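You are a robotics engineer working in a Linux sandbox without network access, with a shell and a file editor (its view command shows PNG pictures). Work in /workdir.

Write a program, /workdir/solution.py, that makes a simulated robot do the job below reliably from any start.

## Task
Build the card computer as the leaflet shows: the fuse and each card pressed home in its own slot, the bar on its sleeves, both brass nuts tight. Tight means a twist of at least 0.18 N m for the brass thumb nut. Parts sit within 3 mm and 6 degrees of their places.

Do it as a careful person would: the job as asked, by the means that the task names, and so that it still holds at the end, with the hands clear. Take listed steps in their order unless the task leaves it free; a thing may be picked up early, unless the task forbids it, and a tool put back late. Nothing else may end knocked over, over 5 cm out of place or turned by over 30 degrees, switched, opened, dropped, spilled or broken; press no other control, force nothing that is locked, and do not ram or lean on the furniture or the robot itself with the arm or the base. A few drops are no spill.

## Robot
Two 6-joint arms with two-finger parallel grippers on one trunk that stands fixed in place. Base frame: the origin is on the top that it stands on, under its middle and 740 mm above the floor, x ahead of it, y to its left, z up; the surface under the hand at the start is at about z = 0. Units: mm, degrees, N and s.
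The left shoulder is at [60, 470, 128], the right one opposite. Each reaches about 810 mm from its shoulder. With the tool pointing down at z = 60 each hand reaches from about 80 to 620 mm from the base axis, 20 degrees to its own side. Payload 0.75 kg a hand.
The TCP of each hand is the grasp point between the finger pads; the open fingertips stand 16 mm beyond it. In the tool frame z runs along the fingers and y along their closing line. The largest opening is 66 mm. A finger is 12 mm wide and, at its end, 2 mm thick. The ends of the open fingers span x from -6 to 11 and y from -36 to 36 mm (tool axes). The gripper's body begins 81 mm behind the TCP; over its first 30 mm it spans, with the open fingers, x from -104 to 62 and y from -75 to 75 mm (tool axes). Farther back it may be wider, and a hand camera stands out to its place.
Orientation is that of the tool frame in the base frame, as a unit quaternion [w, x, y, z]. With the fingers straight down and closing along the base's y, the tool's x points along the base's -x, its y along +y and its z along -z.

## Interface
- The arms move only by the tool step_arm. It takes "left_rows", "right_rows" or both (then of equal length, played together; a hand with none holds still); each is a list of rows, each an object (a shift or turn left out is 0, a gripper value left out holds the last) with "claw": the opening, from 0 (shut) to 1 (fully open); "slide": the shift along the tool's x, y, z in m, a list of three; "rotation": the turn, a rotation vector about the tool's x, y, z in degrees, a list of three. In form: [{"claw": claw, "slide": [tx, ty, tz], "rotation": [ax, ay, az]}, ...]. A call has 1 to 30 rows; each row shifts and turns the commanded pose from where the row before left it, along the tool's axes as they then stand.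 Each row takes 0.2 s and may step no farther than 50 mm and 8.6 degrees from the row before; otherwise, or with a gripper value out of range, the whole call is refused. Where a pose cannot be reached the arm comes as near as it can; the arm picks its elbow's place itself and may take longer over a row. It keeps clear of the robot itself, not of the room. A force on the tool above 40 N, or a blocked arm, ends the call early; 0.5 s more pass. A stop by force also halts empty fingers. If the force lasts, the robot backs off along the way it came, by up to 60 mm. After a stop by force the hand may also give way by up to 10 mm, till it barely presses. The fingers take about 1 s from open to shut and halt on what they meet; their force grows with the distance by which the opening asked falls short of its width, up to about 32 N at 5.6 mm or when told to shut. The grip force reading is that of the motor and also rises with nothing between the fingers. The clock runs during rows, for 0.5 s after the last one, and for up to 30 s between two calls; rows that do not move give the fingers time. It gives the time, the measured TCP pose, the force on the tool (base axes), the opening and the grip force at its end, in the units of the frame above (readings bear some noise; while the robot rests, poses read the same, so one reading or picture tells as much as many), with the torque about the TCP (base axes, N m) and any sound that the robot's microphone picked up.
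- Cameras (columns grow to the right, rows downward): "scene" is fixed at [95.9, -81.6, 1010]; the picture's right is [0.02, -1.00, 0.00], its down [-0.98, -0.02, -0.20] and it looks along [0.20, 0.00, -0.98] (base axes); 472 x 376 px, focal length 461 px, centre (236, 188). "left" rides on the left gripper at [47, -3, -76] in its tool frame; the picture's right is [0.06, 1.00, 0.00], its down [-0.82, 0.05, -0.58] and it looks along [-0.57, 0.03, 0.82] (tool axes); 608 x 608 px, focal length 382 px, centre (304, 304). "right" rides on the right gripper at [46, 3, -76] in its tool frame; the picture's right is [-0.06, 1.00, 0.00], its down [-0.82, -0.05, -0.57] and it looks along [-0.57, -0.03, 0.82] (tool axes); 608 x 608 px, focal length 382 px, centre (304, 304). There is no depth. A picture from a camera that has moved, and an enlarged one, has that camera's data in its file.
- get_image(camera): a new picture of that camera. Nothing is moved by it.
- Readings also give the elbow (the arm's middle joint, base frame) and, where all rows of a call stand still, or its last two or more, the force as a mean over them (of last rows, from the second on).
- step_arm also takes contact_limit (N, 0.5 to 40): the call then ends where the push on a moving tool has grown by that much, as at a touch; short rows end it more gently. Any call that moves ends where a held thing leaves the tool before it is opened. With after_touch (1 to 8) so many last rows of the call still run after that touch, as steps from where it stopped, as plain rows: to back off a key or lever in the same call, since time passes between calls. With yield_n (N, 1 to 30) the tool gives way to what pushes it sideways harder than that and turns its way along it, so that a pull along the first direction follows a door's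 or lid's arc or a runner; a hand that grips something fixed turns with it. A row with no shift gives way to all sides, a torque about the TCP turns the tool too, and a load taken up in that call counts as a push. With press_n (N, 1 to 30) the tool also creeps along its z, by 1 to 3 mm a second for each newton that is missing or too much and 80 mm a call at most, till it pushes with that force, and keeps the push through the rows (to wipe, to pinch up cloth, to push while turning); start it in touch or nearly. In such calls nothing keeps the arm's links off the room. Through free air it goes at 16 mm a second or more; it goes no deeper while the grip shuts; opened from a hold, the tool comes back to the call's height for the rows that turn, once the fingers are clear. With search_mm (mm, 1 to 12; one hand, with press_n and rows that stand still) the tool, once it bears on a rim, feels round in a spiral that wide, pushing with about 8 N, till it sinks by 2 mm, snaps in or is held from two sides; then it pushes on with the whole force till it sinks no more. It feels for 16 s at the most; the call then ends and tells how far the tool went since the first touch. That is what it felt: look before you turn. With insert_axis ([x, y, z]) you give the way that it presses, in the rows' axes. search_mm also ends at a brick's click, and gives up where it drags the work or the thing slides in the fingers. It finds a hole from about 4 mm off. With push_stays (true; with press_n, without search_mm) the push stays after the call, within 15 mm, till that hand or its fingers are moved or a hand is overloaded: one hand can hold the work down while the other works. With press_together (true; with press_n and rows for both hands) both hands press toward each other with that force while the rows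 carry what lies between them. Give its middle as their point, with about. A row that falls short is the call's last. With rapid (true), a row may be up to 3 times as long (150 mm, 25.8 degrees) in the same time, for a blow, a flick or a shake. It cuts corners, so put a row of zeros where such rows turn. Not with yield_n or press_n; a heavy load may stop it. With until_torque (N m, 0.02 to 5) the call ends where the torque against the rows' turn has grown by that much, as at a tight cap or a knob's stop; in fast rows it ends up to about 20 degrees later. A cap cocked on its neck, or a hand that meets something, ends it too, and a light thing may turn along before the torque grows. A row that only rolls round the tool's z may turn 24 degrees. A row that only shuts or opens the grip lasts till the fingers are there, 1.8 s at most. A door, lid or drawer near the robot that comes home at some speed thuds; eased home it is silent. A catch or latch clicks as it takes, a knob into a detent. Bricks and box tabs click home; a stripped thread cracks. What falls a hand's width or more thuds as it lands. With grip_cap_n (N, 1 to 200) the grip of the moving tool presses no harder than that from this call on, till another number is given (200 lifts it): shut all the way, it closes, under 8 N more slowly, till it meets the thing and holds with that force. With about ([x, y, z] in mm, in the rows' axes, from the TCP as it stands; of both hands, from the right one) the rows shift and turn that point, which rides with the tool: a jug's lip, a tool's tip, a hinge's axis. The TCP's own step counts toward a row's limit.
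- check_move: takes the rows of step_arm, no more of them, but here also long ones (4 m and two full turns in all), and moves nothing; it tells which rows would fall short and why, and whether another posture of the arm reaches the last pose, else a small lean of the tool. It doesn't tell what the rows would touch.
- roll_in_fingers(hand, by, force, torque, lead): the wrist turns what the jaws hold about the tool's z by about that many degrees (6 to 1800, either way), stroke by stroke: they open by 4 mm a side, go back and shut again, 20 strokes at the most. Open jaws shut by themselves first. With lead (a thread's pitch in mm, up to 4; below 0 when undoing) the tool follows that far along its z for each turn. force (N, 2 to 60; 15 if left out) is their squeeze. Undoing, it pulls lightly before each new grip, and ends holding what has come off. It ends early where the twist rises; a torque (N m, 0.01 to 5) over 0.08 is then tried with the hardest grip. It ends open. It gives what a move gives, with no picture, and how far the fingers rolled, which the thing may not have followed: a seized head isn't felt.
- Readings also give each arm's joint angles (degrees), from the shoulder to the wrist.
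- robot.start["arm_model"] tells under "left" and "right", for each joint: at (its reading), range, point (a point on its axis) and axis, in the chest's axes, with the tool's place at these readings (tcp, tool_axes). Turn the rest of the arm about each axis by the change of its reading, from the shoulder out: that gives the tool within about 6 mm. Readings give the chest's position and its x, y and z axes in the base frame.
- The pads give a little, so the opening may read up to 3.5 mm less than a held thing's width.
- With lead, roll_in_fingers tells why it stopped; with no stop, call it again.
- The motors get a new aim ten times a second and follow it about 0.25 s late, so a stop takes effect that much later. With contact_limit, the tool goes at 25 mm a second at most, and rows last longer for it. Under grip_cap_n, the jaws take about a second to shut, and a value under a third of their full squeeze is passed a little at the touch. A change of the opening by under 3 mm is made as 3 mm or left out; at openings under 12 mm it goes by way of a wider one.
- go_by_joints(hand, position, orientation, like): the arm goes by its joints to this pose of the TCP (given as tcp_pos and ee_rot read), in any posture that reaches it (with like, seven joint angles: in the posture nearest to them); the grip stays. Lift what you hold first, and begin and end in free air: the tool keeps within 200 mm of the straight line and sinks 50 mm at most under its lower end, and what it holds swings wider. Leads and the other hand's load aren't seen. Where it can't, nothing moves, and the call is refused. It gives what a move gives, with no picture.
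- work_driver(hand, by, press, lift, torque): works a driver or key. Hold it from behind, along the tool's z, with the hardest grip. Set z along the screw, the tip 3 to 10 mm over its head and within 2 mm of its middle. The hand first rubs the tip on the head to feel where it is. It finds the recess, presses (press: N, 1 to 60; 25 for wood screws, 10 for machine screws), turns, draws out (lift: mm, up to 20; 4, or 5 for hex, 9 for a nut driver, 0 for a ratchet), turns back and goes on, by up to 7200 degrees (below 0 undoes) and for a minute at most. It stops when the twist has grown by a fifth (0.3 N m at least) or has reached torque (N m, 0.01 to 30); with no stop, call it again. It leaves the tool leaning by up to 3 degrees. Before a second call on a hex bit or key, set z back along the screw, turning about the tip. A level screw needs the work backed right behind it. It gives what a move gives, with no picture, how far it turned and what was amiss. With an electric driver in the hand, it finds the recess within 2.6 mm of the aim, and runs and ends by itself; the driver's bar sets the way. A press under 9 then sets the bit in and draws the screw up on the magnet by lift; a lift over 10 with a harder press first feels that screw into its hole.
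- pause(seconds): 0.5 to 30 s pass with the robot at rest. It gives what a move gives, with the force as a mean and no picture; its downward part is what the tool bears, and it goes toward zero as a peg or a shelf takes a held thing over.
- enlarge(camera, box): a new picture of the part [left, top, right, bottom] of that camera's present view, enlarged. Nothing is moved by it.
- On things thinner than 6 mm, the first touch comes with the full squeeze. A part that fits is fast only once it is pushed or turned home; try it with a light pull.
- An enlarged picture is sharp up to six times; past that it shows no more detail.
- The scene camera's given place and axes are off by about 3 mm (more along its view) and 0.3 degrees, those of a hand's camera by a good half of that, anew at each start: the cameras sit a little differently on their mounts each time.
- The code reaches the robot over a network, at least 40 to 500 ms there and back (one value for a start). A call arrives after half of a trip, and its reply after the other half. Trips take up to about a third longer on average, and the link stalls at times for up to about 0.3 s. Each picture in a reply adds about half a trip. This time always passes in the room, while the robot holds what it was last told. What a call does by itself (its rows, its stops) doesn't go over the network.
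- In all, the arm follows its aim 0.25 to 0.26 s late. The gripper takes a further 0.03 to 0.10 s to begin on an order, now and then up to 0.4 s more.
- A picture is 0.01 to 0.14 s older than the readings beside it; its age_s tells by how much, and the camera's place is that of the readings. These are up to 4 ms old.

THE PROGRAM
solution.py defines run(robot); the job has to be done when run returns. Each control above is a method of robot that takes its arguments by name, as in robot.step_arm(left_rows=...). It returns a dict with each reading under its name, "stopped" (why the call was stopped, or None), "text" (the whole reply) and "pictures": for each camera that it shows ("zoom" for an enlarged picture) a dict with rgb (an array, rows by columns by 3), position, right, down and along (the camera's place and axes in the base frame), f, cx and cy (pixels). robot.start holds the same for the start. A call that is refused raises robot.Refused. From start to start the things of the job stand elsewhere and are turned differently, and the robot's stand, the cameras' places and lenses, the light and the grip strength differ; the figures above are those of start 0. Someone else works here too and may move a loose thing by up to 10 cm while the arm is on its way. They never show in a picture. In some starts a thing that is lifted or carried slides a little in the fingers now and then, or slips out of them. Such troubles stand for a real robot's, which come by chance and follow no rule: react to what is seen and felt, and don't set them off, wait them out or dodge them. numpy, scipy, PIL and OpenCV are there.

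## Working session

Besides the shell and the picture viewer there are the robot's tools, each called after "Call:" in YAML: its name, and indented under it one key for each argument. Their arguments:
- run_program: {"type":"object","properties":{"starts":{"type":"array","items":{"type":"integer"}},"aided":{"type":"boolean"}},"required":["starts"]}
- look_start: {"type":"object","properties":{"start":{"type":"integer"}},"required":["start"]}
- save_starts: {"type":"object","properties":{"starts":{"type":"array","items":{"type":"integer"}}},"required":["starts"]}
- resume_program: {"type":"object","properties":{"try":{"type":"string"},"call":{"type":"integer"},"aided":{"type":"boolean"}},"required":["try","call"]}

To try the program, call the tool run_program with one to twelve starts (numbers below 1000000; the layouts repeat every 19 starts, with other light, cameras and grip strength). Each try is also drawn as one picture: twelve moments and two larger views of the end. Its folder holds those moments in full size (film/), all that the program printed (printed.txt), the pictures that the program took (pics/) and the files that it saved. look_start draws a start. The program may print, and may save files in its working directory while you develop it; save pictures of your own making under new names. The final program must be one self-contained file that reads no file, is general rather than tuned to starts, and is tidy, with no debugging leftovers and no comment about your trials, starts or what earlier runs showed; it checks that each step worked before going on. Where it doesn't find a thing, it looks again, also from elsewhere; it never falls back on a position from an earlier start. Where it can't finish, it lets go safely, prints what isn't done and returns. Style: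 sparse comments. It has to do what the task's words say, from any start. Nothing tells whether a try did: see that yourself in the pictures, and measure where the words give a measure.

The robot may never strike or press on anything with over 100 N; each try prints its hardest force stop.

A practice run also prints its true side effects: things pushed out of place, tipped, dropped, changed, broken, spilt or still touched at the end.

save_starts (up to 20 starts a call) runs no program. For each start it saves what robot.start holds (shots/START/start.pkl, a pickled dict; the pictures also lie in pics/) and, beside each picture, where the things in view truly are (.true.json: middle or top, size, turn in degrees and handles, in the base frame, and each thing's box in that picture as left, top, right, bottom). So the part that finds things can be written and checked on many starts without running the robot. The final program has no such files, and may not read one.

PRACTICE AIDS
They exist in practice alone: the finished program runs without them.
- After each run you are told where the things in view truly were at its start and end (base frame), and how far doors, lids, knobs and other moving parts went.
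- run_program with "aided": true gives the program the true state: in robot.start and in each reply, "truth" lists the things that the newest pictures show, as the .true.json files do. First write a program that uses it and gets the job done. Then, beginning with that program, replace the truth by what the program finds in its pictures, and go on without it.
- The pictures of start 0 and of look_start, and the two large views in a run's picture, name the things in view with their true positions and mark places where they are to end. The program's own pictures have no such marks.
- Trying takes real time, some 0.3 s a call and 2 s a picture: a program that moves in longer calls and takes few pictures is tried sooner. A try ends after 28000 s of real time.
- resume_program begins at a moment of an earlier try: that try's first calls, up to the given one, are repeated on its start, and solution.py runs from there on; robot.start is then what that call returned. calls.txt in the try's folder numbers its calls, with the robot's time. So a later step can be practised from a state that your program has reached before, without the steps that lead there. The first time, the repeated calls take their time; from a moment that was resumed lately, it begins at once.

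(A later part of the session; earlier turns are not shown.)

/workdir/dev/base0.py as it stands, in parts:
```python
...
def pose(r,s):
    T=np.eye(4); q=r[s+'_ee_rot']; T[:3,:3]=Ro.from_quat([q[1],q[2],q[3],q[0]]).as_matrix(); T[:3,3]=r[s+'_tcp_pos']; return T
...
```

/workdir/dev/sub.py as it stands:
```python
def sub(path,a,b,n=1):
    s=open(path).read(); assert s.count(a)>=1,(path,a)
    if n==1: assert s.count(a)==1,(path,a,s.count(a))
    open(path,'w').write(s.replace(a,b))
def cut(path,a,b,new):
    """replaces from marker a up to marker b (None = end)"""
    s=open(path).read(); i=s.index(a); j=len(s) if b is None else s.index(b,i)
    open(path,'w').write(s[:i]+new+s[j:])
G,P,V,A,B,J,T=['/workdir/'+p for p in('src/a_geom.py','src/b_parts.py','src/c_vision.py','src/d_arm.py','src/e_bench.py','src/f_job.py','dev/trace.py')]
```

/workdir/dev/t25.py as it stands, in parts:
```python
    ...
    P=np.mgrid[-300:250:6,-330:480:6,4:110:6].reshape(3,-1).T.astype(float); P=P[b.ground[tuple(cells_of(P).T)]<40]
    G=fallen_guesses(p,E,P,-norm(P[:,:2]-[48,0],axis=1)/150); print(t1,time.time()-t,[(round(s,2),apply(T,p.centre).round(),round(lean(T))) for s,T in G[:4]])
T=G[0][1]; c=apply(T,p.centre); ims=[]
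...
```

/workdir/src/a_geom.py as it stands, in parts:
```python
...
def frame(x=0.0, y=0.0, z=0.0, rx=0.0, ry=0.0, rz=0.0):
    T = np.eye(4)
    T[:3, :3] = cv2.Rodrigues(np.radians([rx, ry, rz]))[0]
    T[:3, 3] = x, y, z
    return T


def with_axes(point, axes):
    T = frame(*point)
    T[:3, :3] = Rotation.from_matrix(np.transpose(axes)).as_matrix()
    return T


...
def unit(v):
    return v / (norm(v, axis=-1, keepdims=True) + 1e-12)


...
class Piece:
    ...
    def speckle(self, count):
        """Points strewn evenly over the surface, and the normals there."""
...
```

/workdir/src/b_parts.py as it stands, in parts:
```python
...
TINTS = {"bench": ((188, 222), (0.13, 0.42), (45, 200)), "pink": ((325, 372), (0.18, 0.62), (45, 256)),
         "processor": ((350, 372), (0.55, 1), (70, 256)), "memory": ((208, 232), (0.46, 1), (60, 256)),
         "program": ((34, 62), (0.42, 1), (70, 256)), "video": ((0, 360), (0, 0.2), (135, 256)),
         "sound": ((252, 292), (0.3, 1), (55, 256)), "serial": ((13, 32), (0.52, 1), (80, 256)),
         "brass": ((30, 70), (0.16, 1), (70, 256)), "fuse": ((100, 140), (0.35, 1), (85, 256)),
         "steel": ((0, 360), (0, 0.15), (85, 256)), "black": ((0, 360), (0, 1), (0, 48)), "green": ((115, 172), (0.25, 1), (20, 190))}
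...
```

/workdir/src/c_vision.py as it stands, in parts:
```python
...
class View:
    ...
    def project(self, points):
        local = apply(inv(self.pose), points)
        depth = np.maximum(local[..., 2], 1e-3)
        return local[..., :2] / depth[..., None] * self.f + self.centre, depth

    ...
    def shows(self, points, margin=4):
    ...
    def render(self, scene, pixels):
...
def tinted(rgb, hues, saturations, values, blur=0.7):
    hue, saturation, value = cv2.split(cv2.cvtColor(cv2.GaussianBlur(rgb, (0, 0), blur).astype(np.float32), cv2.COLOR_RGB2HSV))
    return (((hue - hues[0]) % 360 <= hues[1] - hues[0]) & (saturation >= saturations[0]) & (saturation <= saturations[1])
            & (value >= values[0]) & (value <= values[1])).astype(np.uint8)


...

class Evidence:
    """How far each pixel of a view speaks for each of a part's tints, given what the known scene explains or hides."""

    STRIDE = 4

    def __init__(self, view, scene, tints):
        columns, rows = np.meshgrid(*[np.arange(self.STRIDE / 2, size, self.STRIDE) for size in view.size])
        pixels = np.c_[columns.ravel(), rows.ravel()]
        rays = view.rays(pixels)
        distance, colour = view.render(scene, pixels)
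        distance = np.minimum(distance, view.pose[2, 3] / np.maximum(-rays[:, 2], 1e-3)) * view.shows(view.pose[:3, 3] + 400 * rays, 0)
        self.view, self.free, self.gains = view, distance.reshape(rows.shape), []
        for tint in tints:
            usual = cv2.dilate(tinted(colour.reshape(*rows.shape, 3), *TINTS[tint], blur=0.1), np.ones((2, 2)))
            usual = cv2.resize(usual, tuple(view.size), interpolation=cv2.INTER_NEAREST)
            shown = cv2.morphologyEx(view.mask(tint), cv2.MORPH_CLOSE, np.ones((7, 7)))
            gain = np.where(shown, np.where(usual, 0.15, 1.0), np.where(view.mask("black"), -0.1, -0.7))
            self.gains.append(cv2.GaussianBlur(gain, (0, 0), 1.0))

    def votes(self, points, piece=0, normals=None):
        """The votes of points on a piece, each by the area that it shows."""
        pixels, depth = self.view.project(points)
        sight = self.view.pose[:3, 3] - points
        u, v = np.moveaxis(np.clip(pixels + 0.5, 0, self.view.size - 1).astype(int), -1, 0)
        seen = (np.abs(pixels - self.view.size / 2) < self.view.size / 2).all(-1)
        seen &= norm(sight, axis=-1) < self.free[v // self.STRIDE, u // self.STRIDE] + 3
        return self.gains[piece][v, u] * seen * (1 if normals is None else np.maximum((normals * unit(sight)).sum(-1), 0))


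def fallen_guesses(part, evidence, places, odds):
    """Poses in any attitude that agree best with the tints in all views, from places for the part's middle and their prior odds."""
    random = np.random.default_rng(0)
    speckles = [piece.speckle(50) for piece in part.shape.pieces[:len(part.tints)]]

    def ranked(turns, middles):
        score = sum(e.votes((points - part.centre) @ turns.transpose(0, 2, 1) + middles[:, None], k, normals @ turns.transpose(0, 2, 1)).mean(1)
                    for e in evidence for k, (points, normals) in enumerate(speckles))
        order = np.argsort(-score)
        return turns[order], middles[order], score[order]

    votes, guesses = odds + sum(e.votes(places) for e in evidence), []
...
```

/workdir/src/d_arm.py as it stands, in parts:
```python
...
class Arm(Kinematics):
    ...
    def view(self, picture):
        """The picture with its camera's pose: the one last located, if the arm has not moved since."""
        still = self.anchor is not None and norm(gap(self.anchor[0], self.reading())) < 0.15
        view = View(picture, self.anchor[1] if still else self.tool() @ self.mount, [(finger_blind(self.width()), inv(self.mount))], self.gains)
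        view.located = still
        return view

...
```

View /tmp/m.jpg

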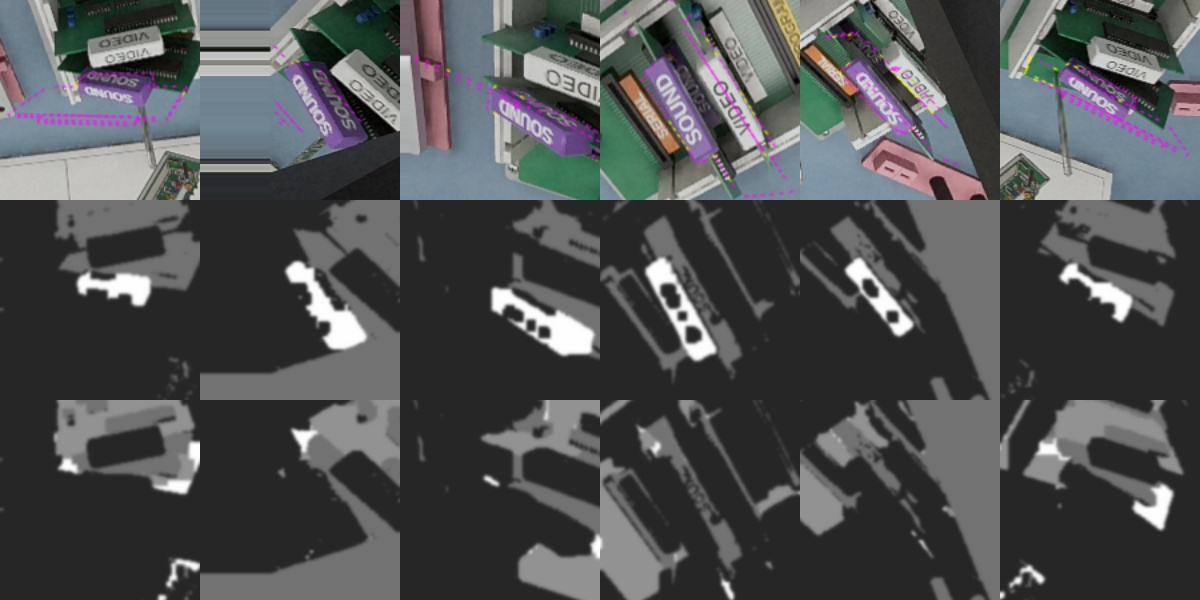

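```bash
cd /workdir/dev; cat > /tmp/ed8.py <<'E'
from sub import *
cut(V,"class Evidence:",None,'''class Evidence:
    """How far each pixel of a view speaks for each of a part's tints, given what the known scene explains or hides."""

    STRIDE = 4

    def __init__(self, view, scene, tints):
        columns, rows = np.meshgrid(*[np.arange(self.STRIDE / 2, size, self.STRIDE) for size in view.size])
        pixels = np.c_[columns.ravel(), rows.ravel()]
        rays = view.rays(pixels)
        distance, colour = view.render(scene, pixels)
        distance = np.minimum(distance, view.pose[2, 3] / np.maximum(-rays[:, 2], 1e-3)) * view.shows(view.pose[:3, 3] + 400 * rays, 0)
        self.view, self.free, self.gains = view, distance.reshape(rows.shape), []
        for tint in tints:
            hues, saturations, values = TINTS[tint]
            lenient = hues, (0.8 * saturations[0], saturations[1]), (0.6 * values[0], values[1])
            shown, usual = [tinted(image, *lenient, blur) | (tint == "green") * tinted(image, *TINTS["black"], blur)
                            for image, blur in ((view.rgb, 0.7), (colour.reshape(*rows.shape, 3), 0.1))]
            usual = cv2.resize(cv2.dilate(usual, np.ones((2, 2))), tuple(view.size), interpolation=cv2.INTER_NEAREST)
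            shown = cv2.morphologyEx(shown, cv2.MORPH_CLOSE, np.ones((5, 5)))
            self.gains.append(cv2.GaussianBlur(np.where(shown, np.where(usual, 0.15, 1.0), -0.6), (0, 0), 1.0))

    def votes(self, points, piece=0, normals=None):
        """The votes of points on a piece, each by the area that it shows."""
        pixels, depth = self.view.project(points)
        sight = self.view.pose[:3, 3] - points
        u, v = np.moveaxis(np.clip(pixels + 0.5, 0, self.view.size - 1).astype(int), -1, 0)
        seen = (np.abs(pixels - self.view.size / 2) < self.view.size / 2).all(-1)
        seen &= norm(sight, axis=-1) < self.free[v // self.STRIDE, u // self.STRIDE] + 3
        return self.gains[piece][v, u] * seen * (1 if normals is None else np.maximum((normals * unit(sight)).sum(-1), 0))


def fallen_guesses(part, evidence, places, odds, sunk):
    """Poses in any attitude that agree best with the tints in all views, from places for the part's middle and their prior odds."""
    random = np.random.default_rng(0)
    speckles = [piece.speckle(60) for piece in part.shape.pieces[:len(part.tints)]]

    def ranked(turns, middles):
        score = 0.0
        for k, (points, normals) in enumerate(speckles):
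            points, normals = (points - part.centre) @ turns.transpose(0, 2, 1) + middles[:, None], normals @ turns.transpose(0, 2, 1)
            score += (sum(e.votes(points, k, normals) for e in evidence) - np.clip(sunk(points) - 1, 0, 4)).mean(1)
        order = np.argsort(-score)
        return turns[order], middles[order], score[order]

    votes, guesses = odds + sum(e.votes(places) for e in evidence), []
    for _ in range(6):
        seed = places[votes.argmax()]
        votes[norm(places - seed, axis=1) < 16] = -np.inf
        turns, middles, score = ranked(Rotation.random(1000, random).as_matrix(), np.tile(seed, (1000, 1)))
        for size in np.geomspace(16, 1.5, 14):
            jolt = random.normal(0, size, (400, 6)) * (random.random((400, 6)) < 0.5)
            jolt[:20], jolt[320:] = 0, np.eye(6)[random.integers(3, 6, 80)] * random.uniform(-180, 180, (80, 1))
            turns, middles = np.tile(turns[:20], (20, 1, 1)), np.tile(middles[:20], (20, 1))
            middles = middles + (turns @ (jolt[:, :3] * part.extent)[..., None])[..., 0]
            turns, middles, score = ranked(turns @ Rotation.from_rotvec(jolt[:, 3:], degrees=True).as_matrix(), middles)
        guesses.append((score[0], with_axes(middles[0], turns[0].T) @ frame(*-part.centre)))
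    return sorted(guesses, key=lambda guess: -guess[0])
''')
E
PYTHONPATH=. python3 /tmp/ed8.py; sed -i 's|G=fallen_guesses(p,E,P,-norm(P\[:,:2\]-\[48,0\],axis=1)/150)|H=cv2.erode(height_map(b.scene(p)),disc(2)); G=fallen_guesses(p,E,P,-norm(P[:,:2]-[48,0],axis=1)/150,lambda q:H[tuple(np.moveaxis(cells_of(q),-1,0))]-q[...,2])|' t25.py; python3 t25.py | sed 's/np.float64//g; s/array//g'
```

```text
2.7314562797546387 10.201645374298096 [((1.34), ([ 38., -12.,  93.]), 24), ((1.32), ([ 38., -12.,  93.]), 24), ((1.32), ([ 37., -12.,  94.]), 25), ((1.3), ([ 38., -12.,  93.]), 25)]
2.7891745567321777 10.024304628372192 [((1.49), ([ 39., -12.,  91.]), 23), ((1.47), ([ 38., -12.,  93.]), 26), ((1.46), ([ 39., -11.,  91.]), 25), ((1.45), ([ 38., -12.,  91.]), 23)]
0.78 60 [ 9.  6.  5.  7. -9.  1.];0.83 24 [ 3.  6.  4.  7. -5.  4.];0.75 77 [ 9.  4.  3.  6. -9.  1.];0.54 95 [ 5.  4.  5.  5. -7.  2.];0.51 63 [-3. -2. -5. -5.  1.  3.];0.87 47 [ 5.  6.  3.  6. -6.  3.];0.86 44 [ 1.  4.  2.  3. -4.  3.];0.41 27 [-7.  3.  2.  5.  3.  4.];0.31 16 [-4. -1.  0.  0. -1.  2.];0.41 22 [-4.  5.  4.  5.  3.  1.];0.0 0 [0. 0. 0. 0. 0. 0.];0.69 16 [ 4.  0. -2.  0. -6.  0.];
[0.16, 0.11, 0.09, 0.08, 0.07, 0.19, 0.11, -0.0, 0.0, -0.01, 0.0, -0.03, -0.01]
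[0.03, 0.01, 0.03, -0.02, -0.01, 0.05, 0.02, 0.04, 0.02, 0.07, 0.01, -0.0, 0.05]
```

View /tmp/m.jpg

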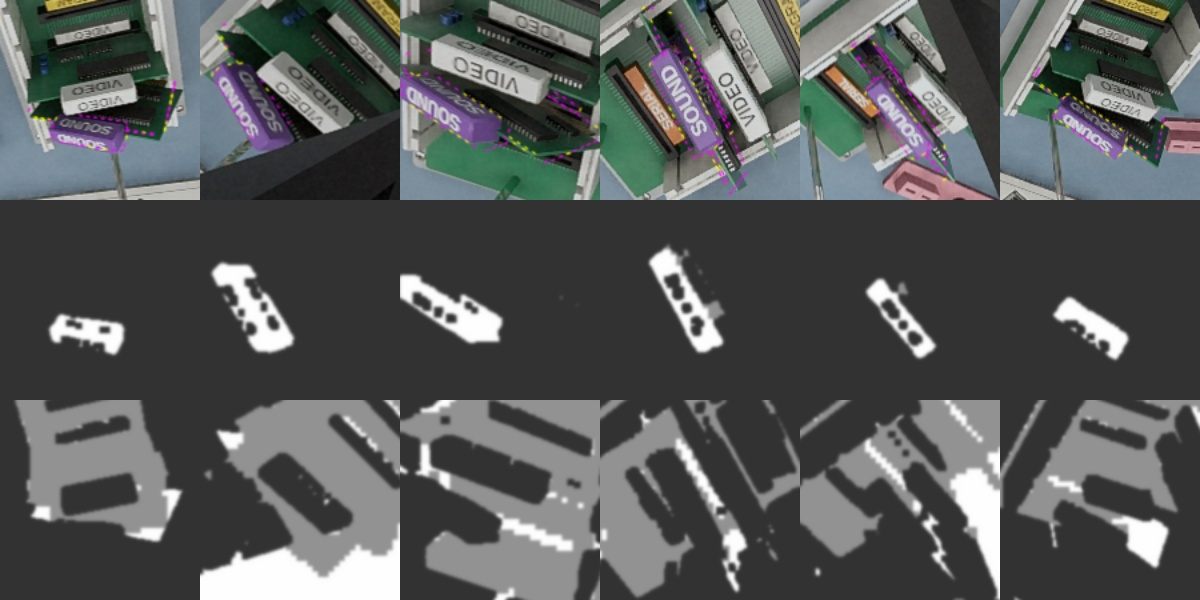

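```bash
cd /workdir; wc -l src/*; cat src/e_bench.py
```

```text
  175 src/a_geom.py
  209 src/b_parts.py
  306 src/c_vision.py
  365 src/d_arm.py
  138 src/e_bench.py
  510 src/f_job.py
 1703 total


# ---------------------------------------------------------------- what is on the bench

CELL, CORNER, CELLS = 2.0, -600.0, 650


def cells_of(points):
    return np.clip(np.round((points[..., :2] - CORNER) / CELL).astype(int), 0, CELLS - 1)


def disc(radius):
    return cv2.getStructuringElement(cv2.MORPH_ELLIPSE, (2 * int(radius / CELL) + 1,) * 2)


def height_map(scene):
    heights = np.zeros((CELLS, CELLS), np.float32)
    tops = [apply(pose, piece.points) for shape, pose in scene for piece in shape.pieces]
    for points in sorted(tops, key=lambda p: p[:, 2].max()):
        cv2.fillConvexPoly(heights, cv2.convexHull(cells_of(points)[:, ::-1].astype(np.int32)), float(points[:, 2].max()))
    return heights


@functools.lru_cache(None)
def hand_points(width):
    pieces = hand_pieces(width)
    return [np.vstack([p.surface(spacing) for p in group]) for group, spacing in ((pieces[:2], 3), (pieces[2:4], 5), (pieces[4:], 8))]


class Terrain:
    """A height map, grown by several margins."""

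    MARGINS = ((0, 2, 4), (2, 4, 10), (4, 10, 20))

    def __init__(self, heights):
        self.grown = {m: cv2.dilate(heights - 2 * (heights < 10), disc(m)) for m in (0, 2, 4, 10, 20)}

    def depth(self, points, margin):
        """How far the lowest of the points lies under the grown surface."""
        i, j = cells_of(points).T
        return (self.grown[margin][i, j] - points[:, 2]).max()

    def crowding(self, tool, width):
        """A cost for how near the hand comes to things; infinite if it touches."""
        groups = [apply(tool, points) for points in hand_points(round(width))]
        for margins, cost in zip(self.MARGINS, (np.inf, 8.0, 2.0)):
            if any(self.depth(g, m) + k * m > 0 for g, m, k in zip(groups, margins, (0, 0.7, 0.7))):
                return cost
        return 0.0


class Bench:
    def __init__(self):
        self.board = Shape(board_pieces())
        self.parts = [Card(name) for name in ("video", "sound", "serial", "processor", "memory", "program")]
        self.parts += [Fuse(), Sleeve(ROD_X), Sleeve(-ROD_X), Bar(), Nut(ROD_X), Nut(-ROD_X)]
        self.ground = np.zeros((CELLS, CELLS), np.float32)

    def scene(self, without=None):
        return [(self.board, np.eye(4))] + [(p.shape, p.pose) for p in self.parts if p.pose is not None and p is not without]

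    def terrain(self, without=None, later=False):
        """What stands about now and, if asked, what will by the time that the part left out is fitted."""
        coming = [(p.shape, p.goal) for p in self.parts[:self.parts.index(without)]] if later else []
        return Terrain(np.maximum(self.ground, height_map(self.scene(without) + coming)))

    def chart(self, views, trunk):
        """Bounds the heights of unknown things: they rise from wherever the bare bench was never seen."""
        axis = CORNER + CELL * np.arange(CELLS)
        grid = np.stack(np.meshgrid(axis, axis, 0.0, indexing="ij"), -1)[:, :, 0]
        bare, low = np.zeros((2, CELLS, CELLS), np.uint8)
        for view in views:
            pixels, depth = view.project(grid)
            seen = (pixels > 2).all(2) & (pixels < view.size - 3).all(2) & (norm(grid - view.pose[:3, 3], axis=2) < 2 * view.pose[2, 3])
            bare |= seen & (view.sample(view.mask("bench"), pixels) > 0)
            low |= seen & (view.sample(cv2.morphologyEx(view.mask("pink"), cv2.MORPH_OPEN, np.ones((5, 5))), pixels) > 0)
        standing = [(p.shape, p.pose) for p in self.parts if p.pose is not None and p.place()[2] > 32]
        lying = [thing for thing in self.scene() if all(thing[0] is not shape for shape, _ in standing)]
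        bare = cv2.morphologyEx(bare, cv2.MORPH_OPEN, disc(4)) | (cv2.dilate(height_map(lying), disc(6)) > 0)
        low = (low & (cv2.dilate(height_map(self.scene()[1:]), disc(50)) > 0)) | (cv2.dilate(height_map(standing), disc(14)) > 0)
        covered = cv2.morphologyEx(1 - bare, cv2.MORPH_OPEN, disc(2))
        unknown = cv2.morphologyEx(covered & (1 - low), cv2.MORPH_OPEN, disc(6))
        small = unknown & (1 - cv2.morphologyEx(unknown, cv2.MORPH_OPEN, disc(66)))
        edge, inside = (CELL * cv2.distanceTransform(m, cv2.DIST_L2, 5) for m in (covered, unknown))
        self.ground = np.maximum.reduce([np.minimum(4 * edge, 37), np.minimum(6 * inside, 100) * small, np.minimum(2.2 * inside, 270)])
        self.ground[norm(grid[..., :2] - trunk[:2], axis=2) < 38] = 900

    def refit(self, part, guess, views, reach=7.0):
        pivot = guess @ frame(*part.centre)
        return fit_model(part.shape, guess, views, self.scene(part), part.spread, pivot, reach)

    def confirm(self, part, view):
        """Finds the part at or near its known place in a close view. Returns whether it did."""
        best = max((self.refit(part, part.pose @ T, [view], 10) for T in [frame()] + part.lookalikes), key=lambda fit: fit.score)
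        if best.score < 0.85:
            shifts = [(x, y, 0) for x in (-10, 0, 10) for y in (-10, 0, 10) if x or y]
            best = max([best] + [self.refit(part, moved(part.pose, shift), [view], 8) for shift in shifts], key=lambda fit: fit.score)
        if best.score > part.least:
            part.pose = best.pose
        return best.score > part.least or self.search(part, [view], part.place(), 130)

    def find_parts(self, views):
        """Finds every part that is not yet fitted: in its place, where its colour shows, or else where it last was."""
        last = {part: (part.pose, part.pose is not None and part.entered()) for part in self.parts if not part.done}
        for part in last:
            part.pose = None
        for part, (pose, entered) in last.items():
            if not (entered and self.recall(part, pose, views, part.play)) and not self.search(part, views) and pose is not None:
                self.recall(part, pose, views, part.spread)

    def recall(self, part, pose, views, spread):
        """Finds the part near this pose. Returns whether it did."""
        fits = [fit_model(part.shape, pose, [view], self.scene(part), spread, pose @ frame(*part.centre), 7)
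                for view in views if view.shows(apply(pose, [part.centre])).any()]
        best = max(fits + [Fit(None)], key=lambda fit: fit.score)
        if best.score > part.least:
            part.pose = best.pose
        return best.score > part.least

    def search(self, part, views, around=None, radius=np.inf):
        """Finds the part in any of the views. Returns whether it did."""
        others = [p.place() for p in self.parts if p.name == part.name and p is not part and p.pose is not None]
        guesses = []
        for view in views:
            for match, pose in part_guesses(part, view, self.scene(part)):
                place = apply(pose, part.centre)
                sight = view.pose[:3, 3] - place
                if (sight[2] > 0.5 * norm(sight) and all(norm(place - other) > 23 for other in others)
                        and (around is None or norm(place - around) < radius)):
                    guesses.append((match - norm(sight) / 2000, pose, view))
        best, found = 0.0, None
        for match, pose, view in sorted(guesses, key=lambda g: -g[0])[:10]:
            fit = self.refit(part, pose, [view])
            if fit.score > part.least and match * fit.score ** 2 > best:
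                best, found = match * fit.score ** 2, fit.pose
        if found is not None:
            part.pose = found
        return found is not None
```

```bash
cd /workdir; cat src/f_job.py
```

```text
# ---------------------------------------------------------------- the job

# Hand poses in the robot's base frame: x, y, z, yaw, tilt.
PARKING = {"left": (190, 400, 290, -50, 0), "right": (190, -430, 290, 50, 0)}
SURVEY = {"left": [(210, 30, 270, -40, 0), (290, 130, 270, -75, 0), (170, 160, 270, -70, -8), (170, 300, 270, -45, -8),
                   (330, 400, 270, -75, -5)],
          "right": [(130, -230, 270, 10, -5), (130, -200, 270, 80, 0), (270, -130, 270, 45, 0), (320, -290, 270, 80, 5),
                    (290, -430, 270, 70, -8), (140, -400, 270, 45, -8)]}
HUB = {"left": (260, 330, 0), "right": (260, -330, 0)}
VARIATIONS = [(0, 0, 0), (30, -25, 20), (-15, 30, -20), (45, 10, -10)]

Plan = collections.namedtuple("Plan", "cost arm grip start goal final", defaults=[True])


def eased(count):
    s = np.arange(1, count + 1) / count
    return s * s * (3 - 2 * s)


class Job:
    def __init__(self, robot):
        self.link = Link(robot)
        self.arms = [Arm(self.link, side) for side in ("right", "left")]
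        self.bench = Bench()
        self.surveys = 0

    def other(self, arm):
        return self.arms[arm is self.arms[0]]

    # ------------------------------------------------------------ getting about

    def sweep(self, arm, *postures, pace=28.0):
        """Moves through the postures, joint by joint."""
        path, q = [], arm.solve(arm.aim)
        q = arm.joints() if q is None else q
        for end in map(arm.command, postures):
            length = norm(arm.chain(end)[0][:3, 3] - arm.chain(q)[0][:3, 3])
            count = int(1.5 * max(length / pace, np.abs(end - q).max() / 6)) + 1
            path += [q + (end - q) * s for s in eased(count)]
            q = end
        arm.swing(path)

    def corner(self, arm, pose, level, inward):
        """A posture above the pose, drawn in toward the arm's own side, at the level or as high as the arm gets."""
        toward = apply(arm.base(arm.errors), HUB[arm.side]) - pose[:3, 3]
        pose = moved(pose, inward * unit(toward * [1, 1, 0]))
        postures = (arm.posture(raised(pose, rise)) for rise in np.arange(level - pose[2, 3], -40, -20))
        return next((q for q in postures if q is not None and q[2] > 22 and q[4] > 10), None)

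    def travel(self, arm, target, load=None):
        """Goes up, across and down to the target, by the shortest such way that leaves room round the hand and its load."""
        terrain, start, end, routes = self.bench.terrain(load), arm.tool(), arm.posture(target), []
        points = np.vstack(hand_points(round(arm.width())) + ([apply(load.held, load.surface)] if load else []))
        for rise, inward in sorted(itertools.product(range(0, 260, 20), (0, 60, 130)), key=lambda way: way[0] + 2 * way[1]):
            level = max(start[2, 3], target[2, 3]) + rise
            route = [self.corner(arm, pose, level, by) for pose, by in ((start, 0), (start, inward), (target, inward), (target, 0))] + [end]
            if any(q is None for q in route):
                continue
            path = [arm.predict(q) for a, b in zip(route, route[1:]) for q in np.linspace(a, b, int(norm((b - a) / [2, 2, 2, 4, 4, 6])) + 1)]
            aways = [min(norm(gap(T, pose)[[0, 1, 3, 4, 5]]) for pose in (start, target)) for T in path]
            margins = [4 if away < 20 else 10 if away < 55 else 20 for away in aways]
            routes.append((max(terrain.depth(apply(T, points), m) + m - 4 for T, m in zip(path, margins)), route))
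            if routes[-1][0] <= 0:
                break
        depth, route = min(routes + [(np.inf, None)], key=lambda way: way[0])
        if depth > 12:
            raise Trouble(f"no clear way for the {arm.side} arm")
        arm.parked, rise = False, arm.predict(route[0])[2, 3] - start[2, 3]
        if rise > 5 and arm.shift([0, 0, rise], 20):
            raise Trouble(f"the {arm.side} arm cannot rise")
        self.sweep(arm, *[b for a, b in zip(route[:-2], route[1:-1]) if norm(b - a) > 1 and norm(end - b) > 1], end)

    def park(self, arm):
        if not arm.parked:
            x, y, z, yaw, tilt = PARKING[arm.side]
            self.travel(arm, arm.base(arm.errors) @ hand_pose((x, y, z), yaw, tilt))
            arm.parked = True

    # ------------------------------------------------------------ looking

    def look(self, arm, at=None, span=240.0):
        """A view from the hand's camera, enlarged round a point if one is given, and located by the board if it shows."""
        window = None
        if at is not None:
            whole = arm.view(self.link.start_pictures[arm.side])
            if not whole.located:
                whole = self.look(arm)
            pixel, depth = whole.project(at)
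            half = float(np.clip(whole.f * span / depth / 2, 51, 300))
            corner = np.clip(pixel - half, 0, whole.size - 2 * half)
            window = [int(v) for v in np.r_[corner, corner + 2 * half]]
        view = arm.view(self.link.picture(arm.side, window))
        other = self.other(arm)
        view.blinds.append((Shape(hand_pieces(other.width())), inv(view.pose) @ other.tool()))
        if not view.located:
            arm.locate(view, self.bench.board, self.bench.scene()[1:])
        return view

    def tour(self, arm, variation):
        """Pictures from above the hand's half of the bench, each with its readings."""
        shots, (dx, dy, turn) = [], VARIATIONS[variation % len(VARIATIONS)]
        poses = [(x + dx, y + dy, z, yaw + turn, tilt) for x, y, z, yaw, tilt in SURVEY[arm.side]]
        for x, y, z, yaw, tilt in poses + [PARKING[arm.side]]:
            self.sweep(arm, arm.solve(hand_pose((x, y, z), yaw, tilt)), pace=38)
            shots.append((self.link.picture(arm.side), dict(self.link.state)))
        arm.parked = True
        return shots

    def orient(self, arm):
        """Tours till the camera has shown its fingers and the board. Returns the pictures."""
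        shots = []
        for variation in range(len(VARIATIONS)):
            shots += self.tour(arm, variation)
            arm.gains = white_balance([picture for picture, _ in shots])
            if (any(arm.find_fingers(picture) for picture, _ in shots)
                    and any(arm.find_board(picture, self.bench.board) for picture in self.replay(shots))):
                return shots
        raise Trouble(f"the {arm.side} camera doesn't show the computer")

    def survey(self):
        """Finds the parts that are not yet fitted and the things that stand in the way."""
        views = []
        for arm in self.arms:
            if self.surveys:
                self.park(arm)
                arm.claw(66)
            else:
                x, y, z, yaw, tilt = PARKING[arm.side]
                self.sweep(arm, arm.solve(hand_pose((x, y, z), yaw, tilt)))
        for arm in self.arms:
            shots = self.tour(arm, self.surveys) if self.surveys else self.orient(arm)
            for picture in self.replay(shots):
                arm.locate(arm.view(picture), self.bench.board, self.bench.scene()[1:])
            arm.anchor = None
            views += [arm.view(picture) for picture in self.replay(shots)]
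        self.surveys += 1
        self.bench.find_parts(views)
        self.bench.chart(views, self.arms[0].base(self.arms[0].errors)[:3, 3])

    def replay(self, shots):
        """Yields earlier pictures, each with the readings put back to what they were then."""
        now = self.link.state
        try:
            for picture, self.link.state in shots:
                yield picture
        finally:
            self.link.state = now

    def watch(self, arm, part):
        """Brings the other hand's camera to where it has a clear sight of the part."""
        watcher, terrain, spots = self.other(arm), self.bench.terrain(), []
        if isinstance(part, Bar):
            part.focus = 0.85 * np.array(part.tips[np.argmax(apply(inv(arm.tool()) @ part.pose, part.tips)[:, 0])])
        point = apply(raised(part.pose, -25), part.focus)
        side = 1 if watcher.side == "left" else -1
        hand = np.vstack([apply(arm.tool(), g[::8]) for g in hand_points(round(arm.width()))]
                         + [np.linspace(*apply(arm.base(arm.errors), arm.chain(arm.joints())[1][[2, 4]]), 12)])
        hiding = self.bench.scene(part) + [(Shape(hand_pieces(arm.width())), arm.tool())]
        marks = part.surface[norm(part.surface - part.focus, axis=1) < 70]
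        marks = apply(part.pose, marks[::len(marks) // 40 + 1])
        for bearing, distance, height in itertools.product(range(60, 151, 15), (210, 260, 320), (110, 160)):
            offset = apply(frame(rz=side * bearing), [distance, 0, height])
            pose = hand_pose(point + offset, side * bearing + 180, np.degrees(np.arctan2(distance + 20, height + 40)) - 32)
            cost = watcher.strain(pose) + abs(bearing - 120) / 60 + distance / 100 - (1.5 + part.sway) * abs(unit(offset) @ arm.tool()[:3, 1])
            if cost < np.inf:
                own = np.vstack([apply(pose, g[::8]) for g in hand_points(66)])
                if terrain.depth(own, 20) < -20 and norm(own[:, None] - hand, axis=2).min() > 70:
                    eye = (pose @ watcher.mount)[:3, 3]
                    hidden = np.min([shape.cast(T, eye, unit(marks - eye))[0] for shape, T in hiding], 0) < norm(marks - eye, axis=1) - 3
                    spots.append((cost + 6 * hidden.mean(), pose))
        if spots:
            self.travel(watcher, min(spots, key=lambda s: s[0])[1])
        return bool(spots)

    def sight(self, arm, part):
        """Views of the part from the working hand and, if it is watching, from the other."""
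        watcher = self.other(arm)
        views = [] if watcher.parked else [self.look(watcher, apply(part.pose, part.focus), part.span)]
        return [self.look(arm)] + [view for view in views if view.located]

    # ------------------------------------------------------------ choosing a grip

    def effort(self, arm, pose, width, rise, terrain):
        cost = np.inf if pose[2, 2] > -0.4 else arm.strain(pose)
        if cost < np.inf:
            cost += terrain.crowding(pose, width)
        return cost + arm.strain(raised(pose, rise)) if cost < np.inf else cost

    def plans(self, part, starts, goals, more_grips=()):
        """The ways to take the part from one of the starts to one of the goals, the cheapest first."""
        terrain, known, ways, plans = self.bench.terrain(part, later=len(starts) > 1), {}, [], []

        def effort(arm, pose, width, rise):
            key = arm.side, width, rise, (pose.round(1) + 0.0).tobytes()
            if key not in known:
                known[key] = self.effort(arm, pose, width, rise, terrain)
            return known[key]

        for arm, grip in itertools.product(self.arms, [*part.grips, *more_grips]):
            if len(starts) > 1 or effort(arm, starts[0] @ grip.pose, grip.opening, part.pull + 25) < np.inf:
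                sight = unit(np.array([-0.5, 0.87 if arm.side == "right" else -0.87, 0]))
                ways += [(grip.cost + 6 * part.failed.count(grip) + part.sway * (1 - abs((goal @ grip.pose)[:3, 1] @ sight))
                          + effort(arm, goal @ grip.pose, grip.width + 8, part.entry + 30), arm, grip, goal) for goal in goals]
        ways = sorted((way for way in ways if way[0] < np.inf), key=lambda way: way[0])
        if len(starts) > 1:
            ways = list({(way[2].pose.round(1)[2, 2], way[0].round(1)): way for way in ways}.values())[:10]
        for (cost, arm, grip, goal), start in itertools.product(ways, starts):
            plans.append(Plan(cost + effort(arm, start @ grip.pose, grip.opening, part.pull + 25), arm, grip, start, goal))
        return sorted((plan for plan in plans if plan.cost < np.inf), key=lambda plan: plan.cost)

    def spares(self, part):
        """Poses in which the part could be set down on free bench."""
        terrain, base = self.bench.terrain(part), self.arms[0].base(self.arms[0].errors)
        spots = [apply(base, (x, y, 0)) * [1, 1, 0] for x in range(110, 440, 45) for y in range(-380, 260, 45)]
        return [frame(*spot) @ resting for spot in spots for resting in part.spares
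                if terrain.depth(spot + [[15, 15, 0], [15, -15, 0], [-15, 15, 0], [-15, -15, 0]], 20) <= 0]

    def choose(self, part, aside=False):
        """A plan that takes the part to its place or else, as a first step, to a free spot from where one does."""
        goals = [part.goal @ twin for twin in part.twins]
        direct = [] if aside else self.plans(part, [part.pose], goals)[:1]
        if part.spares and not (direct and (direct[0].cost < part.awkward or part.moves > 1)):
            onward = self.plans(part, self.spares(part), goals)
            tried = set()
            for later in onward:
                if len(tried) > 60 or (direct and later.cost > direct[0].cost - 6):
                    break
                if id(later.start) not in tried:
                    tried.add(id(later.start))
                    for first in self.plans(part, [part.pose], [later.start @ twin for twin in part.twins], part.rough_grips)[:1]:
                        if not direct or first.cost < direct[0].cost - 4:
                            return first._replace(final=False)
        if not direct:
            raise Trouble(f"the {part.name} is out of reach")
        return direct[0]

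    def assign(self, part):
        """Of two like parts, takes the one for this place that suits both places best."""
        for other in self.bench.parts:
            if other.name == part.name and other is not part and not other.done and other.pose is not None:
                costs = []
                for _ in range(2):
                    best = [self.plans(p, [p.pose], [p.goal @ twin for twin in p.twins])[:1] for p in (part, other)]
                    costs.append(sum(plan[0].cost if plan else 40 for plan in best))
                    part.pose, other.pose = other.pose, part.pose
                if costs[1] < costs[0]:
                    part.pose, other.pose = other.pose, part.pose

    # ------------------------------------------------------------ picking up

    def recheck(self, arm, part):
        """Looks at the part from close by. Returns how far it is from where it was taken to be."""
        expected, place = part.pose, part.place()
        if not self.bench.confirm(part, self.look(arm)) or norm(part.place() - place) > 25:
            raise Trouble(f"the {part.name} is not where it was")
        return norm(gap(expected, part.pose))

    def grasp(self, part, plan):
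        """Shuts the fingers on the part. Returns whether they hold it."""
        arm, grip = plan.arm, plan.grip
        self.park(self.other(arm))
        terrain, above = self.bench.terrain(part), raised(part.pose @ grip.pose @ frame(z=-15), 30)
        roomy = all(terrain.crowding(pose, 66) < 8 for pose in (above, raised(part.pose @ grip.pose, 20)))
        arm.claw(66 if roomy else grip.opening)
        self.travel(arm, above if roomy else raised(part.pose @ grip.pose, 35))
        if self.recheck(arm, part) > 16:
            return False
        arm.settle(raised(part.pose @ grip.pose, 24), (1.5, 6, 1.2), 3)
        if self.recheck(arm, part) > 3:
            arm.settle(raised(part.pose @ grip.pose, 24), (1.5, 6, 1.2), 3)
        arm.claw(grip.opening)
        if arm.lower(part.pose @ grip.pose) < 3:
            arm.claw(0)
            if -4 < arm.width() - grip.width < 2:
                part.held = inv(arm.tool()) @ part.pose
                part.held[1, 3] = inv(grip.pose)[1, 3]
                return True
        arm.claw(grip.opening)
        arm.lift(35)
        return False

    def fetch(self, part, aside=False):
        """Picks the part up. Returns the plan that goes with the grip."""
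        for _ in range(4):
            part.plan = plan = self.choose(part, aside)
            if self.grasp(part, plan):
                part.plan = plan._replace(start=part.pose)
                plan.arm.lift(part.entry + 12 if part.entered() else part.pull)
                if not part.in_hand():
                    raise Trouble(f"the {part.name} slipped out")
                return plan
        raise Trouble(f"the {part.name} could not be picked up")

    # ------------------------------------------------------------ fitting

    def inspect(self, arm, part, doubt=1.0):
        """Measures how the part sits in the fingers. They hold it square, but it may have slid or swung between them."""
        part.pose = arm.tool() @ part.held
        views, pads, best = self.sight(arm, part), arm.tool() @ frame(z=11), Fit(None)
        square = frame(z=-11) @ inv(part.plan.grip.pose)
        dx, _, dz, _, swung, _ = gap(np.eye(4), frame(z=-11) @ part.held @ inv(square))
        for swing, slide in [(0, 0), (0, 0), (-12, 0), (12, 0), (0, 9), (-25, 0), (25, 0)]:
            guess = raised(pads @ frame(dx, 0, dz, ry=swung + swing) @ square, -slide)
            fit = fit_model(part.shape, guess, views, self.bench.scene(part), [2.5 * doubt, 0.4, 2.5 * doubt, 0.5, 3.5 * doubt, 0.6],
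                            pads, 10 * doubt)
            best, doubt = max(best, fit, key=lambda f: f.score), 1.0
            if best.score > part.least:
                break
        if best.score < 0.4:
            raise Trouble(f"the {part.name} doesn't show in the hand")
        part.pose, part.held = best.pose, inv(arm.tool()) @ best.pose

    def insert(self, arm, part, goal):
        """Brings the held part over its place and leads it in. If it lands on a rim, it tries again, then a little to each side."""
        self.travel(arm, raised(goal, part.entry + 30) @ inv(part.held), part)
        part.pose = arm.tool() @ part.held
        self.watch(arm, part)
        for aside in [(0, 0), (0, 0), (1.2, 0), (-1.2, 0), (0, 1.2), (0, -1.2), (0, 0)]:
            aim = moved(goal, aside + (0,))
            ready = raised(aim, part.entry + 11)
            self.inspect(arm, part)
            for _ in range(3):
                arm.settle(ready @ inv(part.held), (1.0, 4, 0.8), 5, apply(part.held, part.tips))
                self.inspect(arm, part, 0.4)
                if near(part.pose, ready, part.tips, (1.6, 6, 1.2)):
                    break
            left = arm.lower(aim @ inv(part.held), apply(part.held, part.tips), part.feel, part.entry,
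                             (max(part.catch, part.entry - 15), part.firm))
            part.pose = arm.tool() @ part.held
            if left < part.catch and part.entered():
                return
            arm.lift(part.entry + 16 - left)
        raise Trouble(f"the {part.name} doesn't go in")

    def release(self, part, opening=None):
        arm = part.plan.arm
        part.pose, part.held = arm.tool() @ part.held, None
        arm.claw(opening or part.plan.grip.width + 10)
        arm.lift(30, 10)

    def set_down(self, part, pose):
        arm = part.plan.arm
        self.travel(arm, raised(pose, part.pull + 10) @ inv(part.held), part)
        if part.plan.grip in part.grips:
            with contextlib.suppress(Trouble):
                self.inspect(arm, part)
        target = pose @ inv(part.held)
        arm.settle(raised(target, part.pull - 3), (2, 6, 2), 3)
        arm.lower(raised(target, -5), feel=6)
        self.release(part, part.plan.grip.opening)
        part.pose, part.moves = pose, part.moves + 1

    def is_home(self, arm, part):
        """Whether the pictures show the part down in its place."""
        views = self.sight(arm, part)
        for chosen in [views] + [[view] for view in views[::-1]]:
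            fit = fit_model(part.shape, part.pose, chosen, self.bench.scene(part), part.play, part.pose @ frame(*part.tip), 9)
            if fit.score > part.least - 0.1:
                return fit.pose[2, 3] - part.goal[2, 3] < part.home
        raise Trouble(f"the {part.name} doesn't show in its place")

    def press(self, part):
        """Pushes the part with the fingertips. Returns whether it bore the full push at the height of its place."""
        terrain, home = self.bench.terrain(part), raised(part.pose, -part.height())
        cost, arm, way = min(((way.cost + self.effort(arm, home @ way.pose, 0, 40, terrain), arm, way)
                              for arm in self.arms for way in part.presses), key=lambda option: option[0])
        if cost == np.inf:
            raise Trouble(f"the {part.name} is out of reach")
        if norm(self.other(arm).tool()[:3, 3] - part.place()) < 150:
            self.park(self.other(arm))
        self.travel(arm, raised(home @ way.pose, 35))
        self.look(arm)
        arm.claw(0)
        arm.settle(raised(home @ way.pose, 15), (1.0, 4, 1.5), 5)
        left = arm.lower(raised(home @ way.pose, -4), firm=(np.inf, 27)) - 4
        part.pose = raised(home, left)
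        arm.lift(30, 10)
        arm.claw(40)
        return -3 < left < part.home

    def free_roll(self, arm, part, point):
        """The span of the last joint, round the angle that it has, over which the hand clears everything."""
        terrain, now = self.bench.terrain(part), arm.joints()[5]
        pose, ends = hand_pose(point, heading(arm.tool()) + 180), []
        for way in (-10, 10):
            end = now
            while abs(end + way) < 170 and terrain.crowding(pose @ frame(rz=end + way - now), 40) < np.inf:
                end += way
            ends.append(np.clip(end, -160, 160))
        return ends

    def screw(self, arm, part):
        """Turns the nut down in strokes until it is tight. A twist counts only with the fingertips clear of the bar."""
        point = part.goal[:3, 3] + 22.5 * UP
        first, last = self.free_roll(arm, part, point)
        arm.shift([0, 0, -3])
        for _ in range(int(6000 / max(last - first, 90))):
            if arm.width() < 30 and arm.twist(last) and arm.tool()[2, 3] > point[2] - 5:
                return
            arm.claw(66)
            if arm.tool()[2, 3] < point[2]:
                arm.shift([0, 0, 8])
            arm.roll(first, 22)
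            if arm.settle(hand_pose(point, heading(arm.tool()) + 180), (1.8, 2.2, 1.5), 6):
                arm.claw(0)
                if not part.in_hand():
                    raise Trouble("the fingers lost the nut")
        raise Trouble("the nut doesn't come tight")

    def carry(self, part):
        """Takes the part to its place and lets go of it there. Returns the arm that did."""
        if isinstance(part, Nut) and part.entered():
            plan = part.plan = self.choose(part)
            if not self.grasp(part, plan):
                raise Trouble("the nut could not be gripped")
        else:
            self.assign(part)
            while not (plan := self.fetch(part)).final:
                self.set_down(part, plan.goal)
            self.insert(plan.arm, part, plan.goal)
        if isinstance(part, Nut):
            self.screw(plan.arm, part)
        self.release(part)
        part.pose = plan.goal
        return plan.arm

    def install(self, part):
        if part.presses:
            home = part.entered() and self.press(part)
            for _ in range(2):
                if not home:
                    self.carry(part)
                    home = self.press(part) or self.press(part)
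        else:
            home = part.entered() and part.height() < part.home and not isinstance(part, Nut)
            home = home or self.is_home(self.carry(part), part)
        if not home:
            raise Trouble(f"the {part.name} doesn't go home")
        part.pose = min((part.goal @ twin for twin in part.twins), key=lambda goal: norm(gap(goal, part.pose)))

    # ------------------------------------------------------------ the whole job

    def move_aside(self, part):
        self.set_down(part, self.fetch(part, aside=True).goal)

    def let_go(self, part):
        """Leaves a held part where it is safe: in its place, on free bench or in its holder. Then frees the hands."""
        if part.in_hand():
            arm, grip = part.plan.arm, part.plan.grip
            part.pose = arm.tool() @ part.held
            if part.entered() and part.height() < part.catch:
                self.release(part)
            else:
                arm.lift(part.entry + 12 - part.height() if part.entered() else 12)
                terrain = self.bench.terrain(part)
                havens = [(self.effort(arm, pose @ twin @ grip.pose, grip.opening, 50, terrain), pose @ twin)
                          for pose in self.spares(part) for twin in part.twins]
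                self.set_down(part, min(havens + [(50, part.plan.start)], key=lambda haven: haven[0])[1])
        part.held = None
        for arm in self.arms:
            if not arm.parked:
                arm.claw(min(arm.width() + 10, 66))
                arm.lift(30, 10)

    def persist(self, step, part):
        """Does a step with the part. After any trouble it lets go, looks round anew and starts over."""
        for attempt in range(6):
            try:
                if attempt or part.pose is None:
                    self.let_go(part)
                    self.survey()
                if part.pose is None:
                    raise Trouble(f"the {part.name} cannot be found")
                return step(part)
            except Trouble as trouble:
                print(f"Trouble: {trouble}.")
                part.failed += [part.plan.grip] if part.plan else []
        raise Trouble(f"the {part.name} was given up")

    def build(self):
        while self.surveys < 3 and any(part.pose is None for part in self.bench.parts):
            self.survey()
        for part in self.bench.parts:
            if part.spares and part.pose is not None and all(abs(part.place()[:2]) < (128, 68)):
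                self.persist(self.move_aside, part)     # the cards would shut it in
        for part in self.bench.parts:
            self.persist(self.install, part)
            part.done = True

    def withdraw(self):
        for part in self.bench.parts:
            if part.held is not None:
                with contextlib.suppress(Trouble):
                    self.let_go(part)
        for arm in self.arms:
            with contextlib.suppress(Trouble):
                self.park(arm)


def run(robot):
    job = Job(robot)
    try:
        job.build()
    except Trouble as trouble:
        print(f"Stopped: {trouble}.")
    job.withdraw()
    left = [part.name for part in job.bench.parts if not part.done]
    print("Not done: " + ", ".join(left) + "." if left else "The computer is built.")
```

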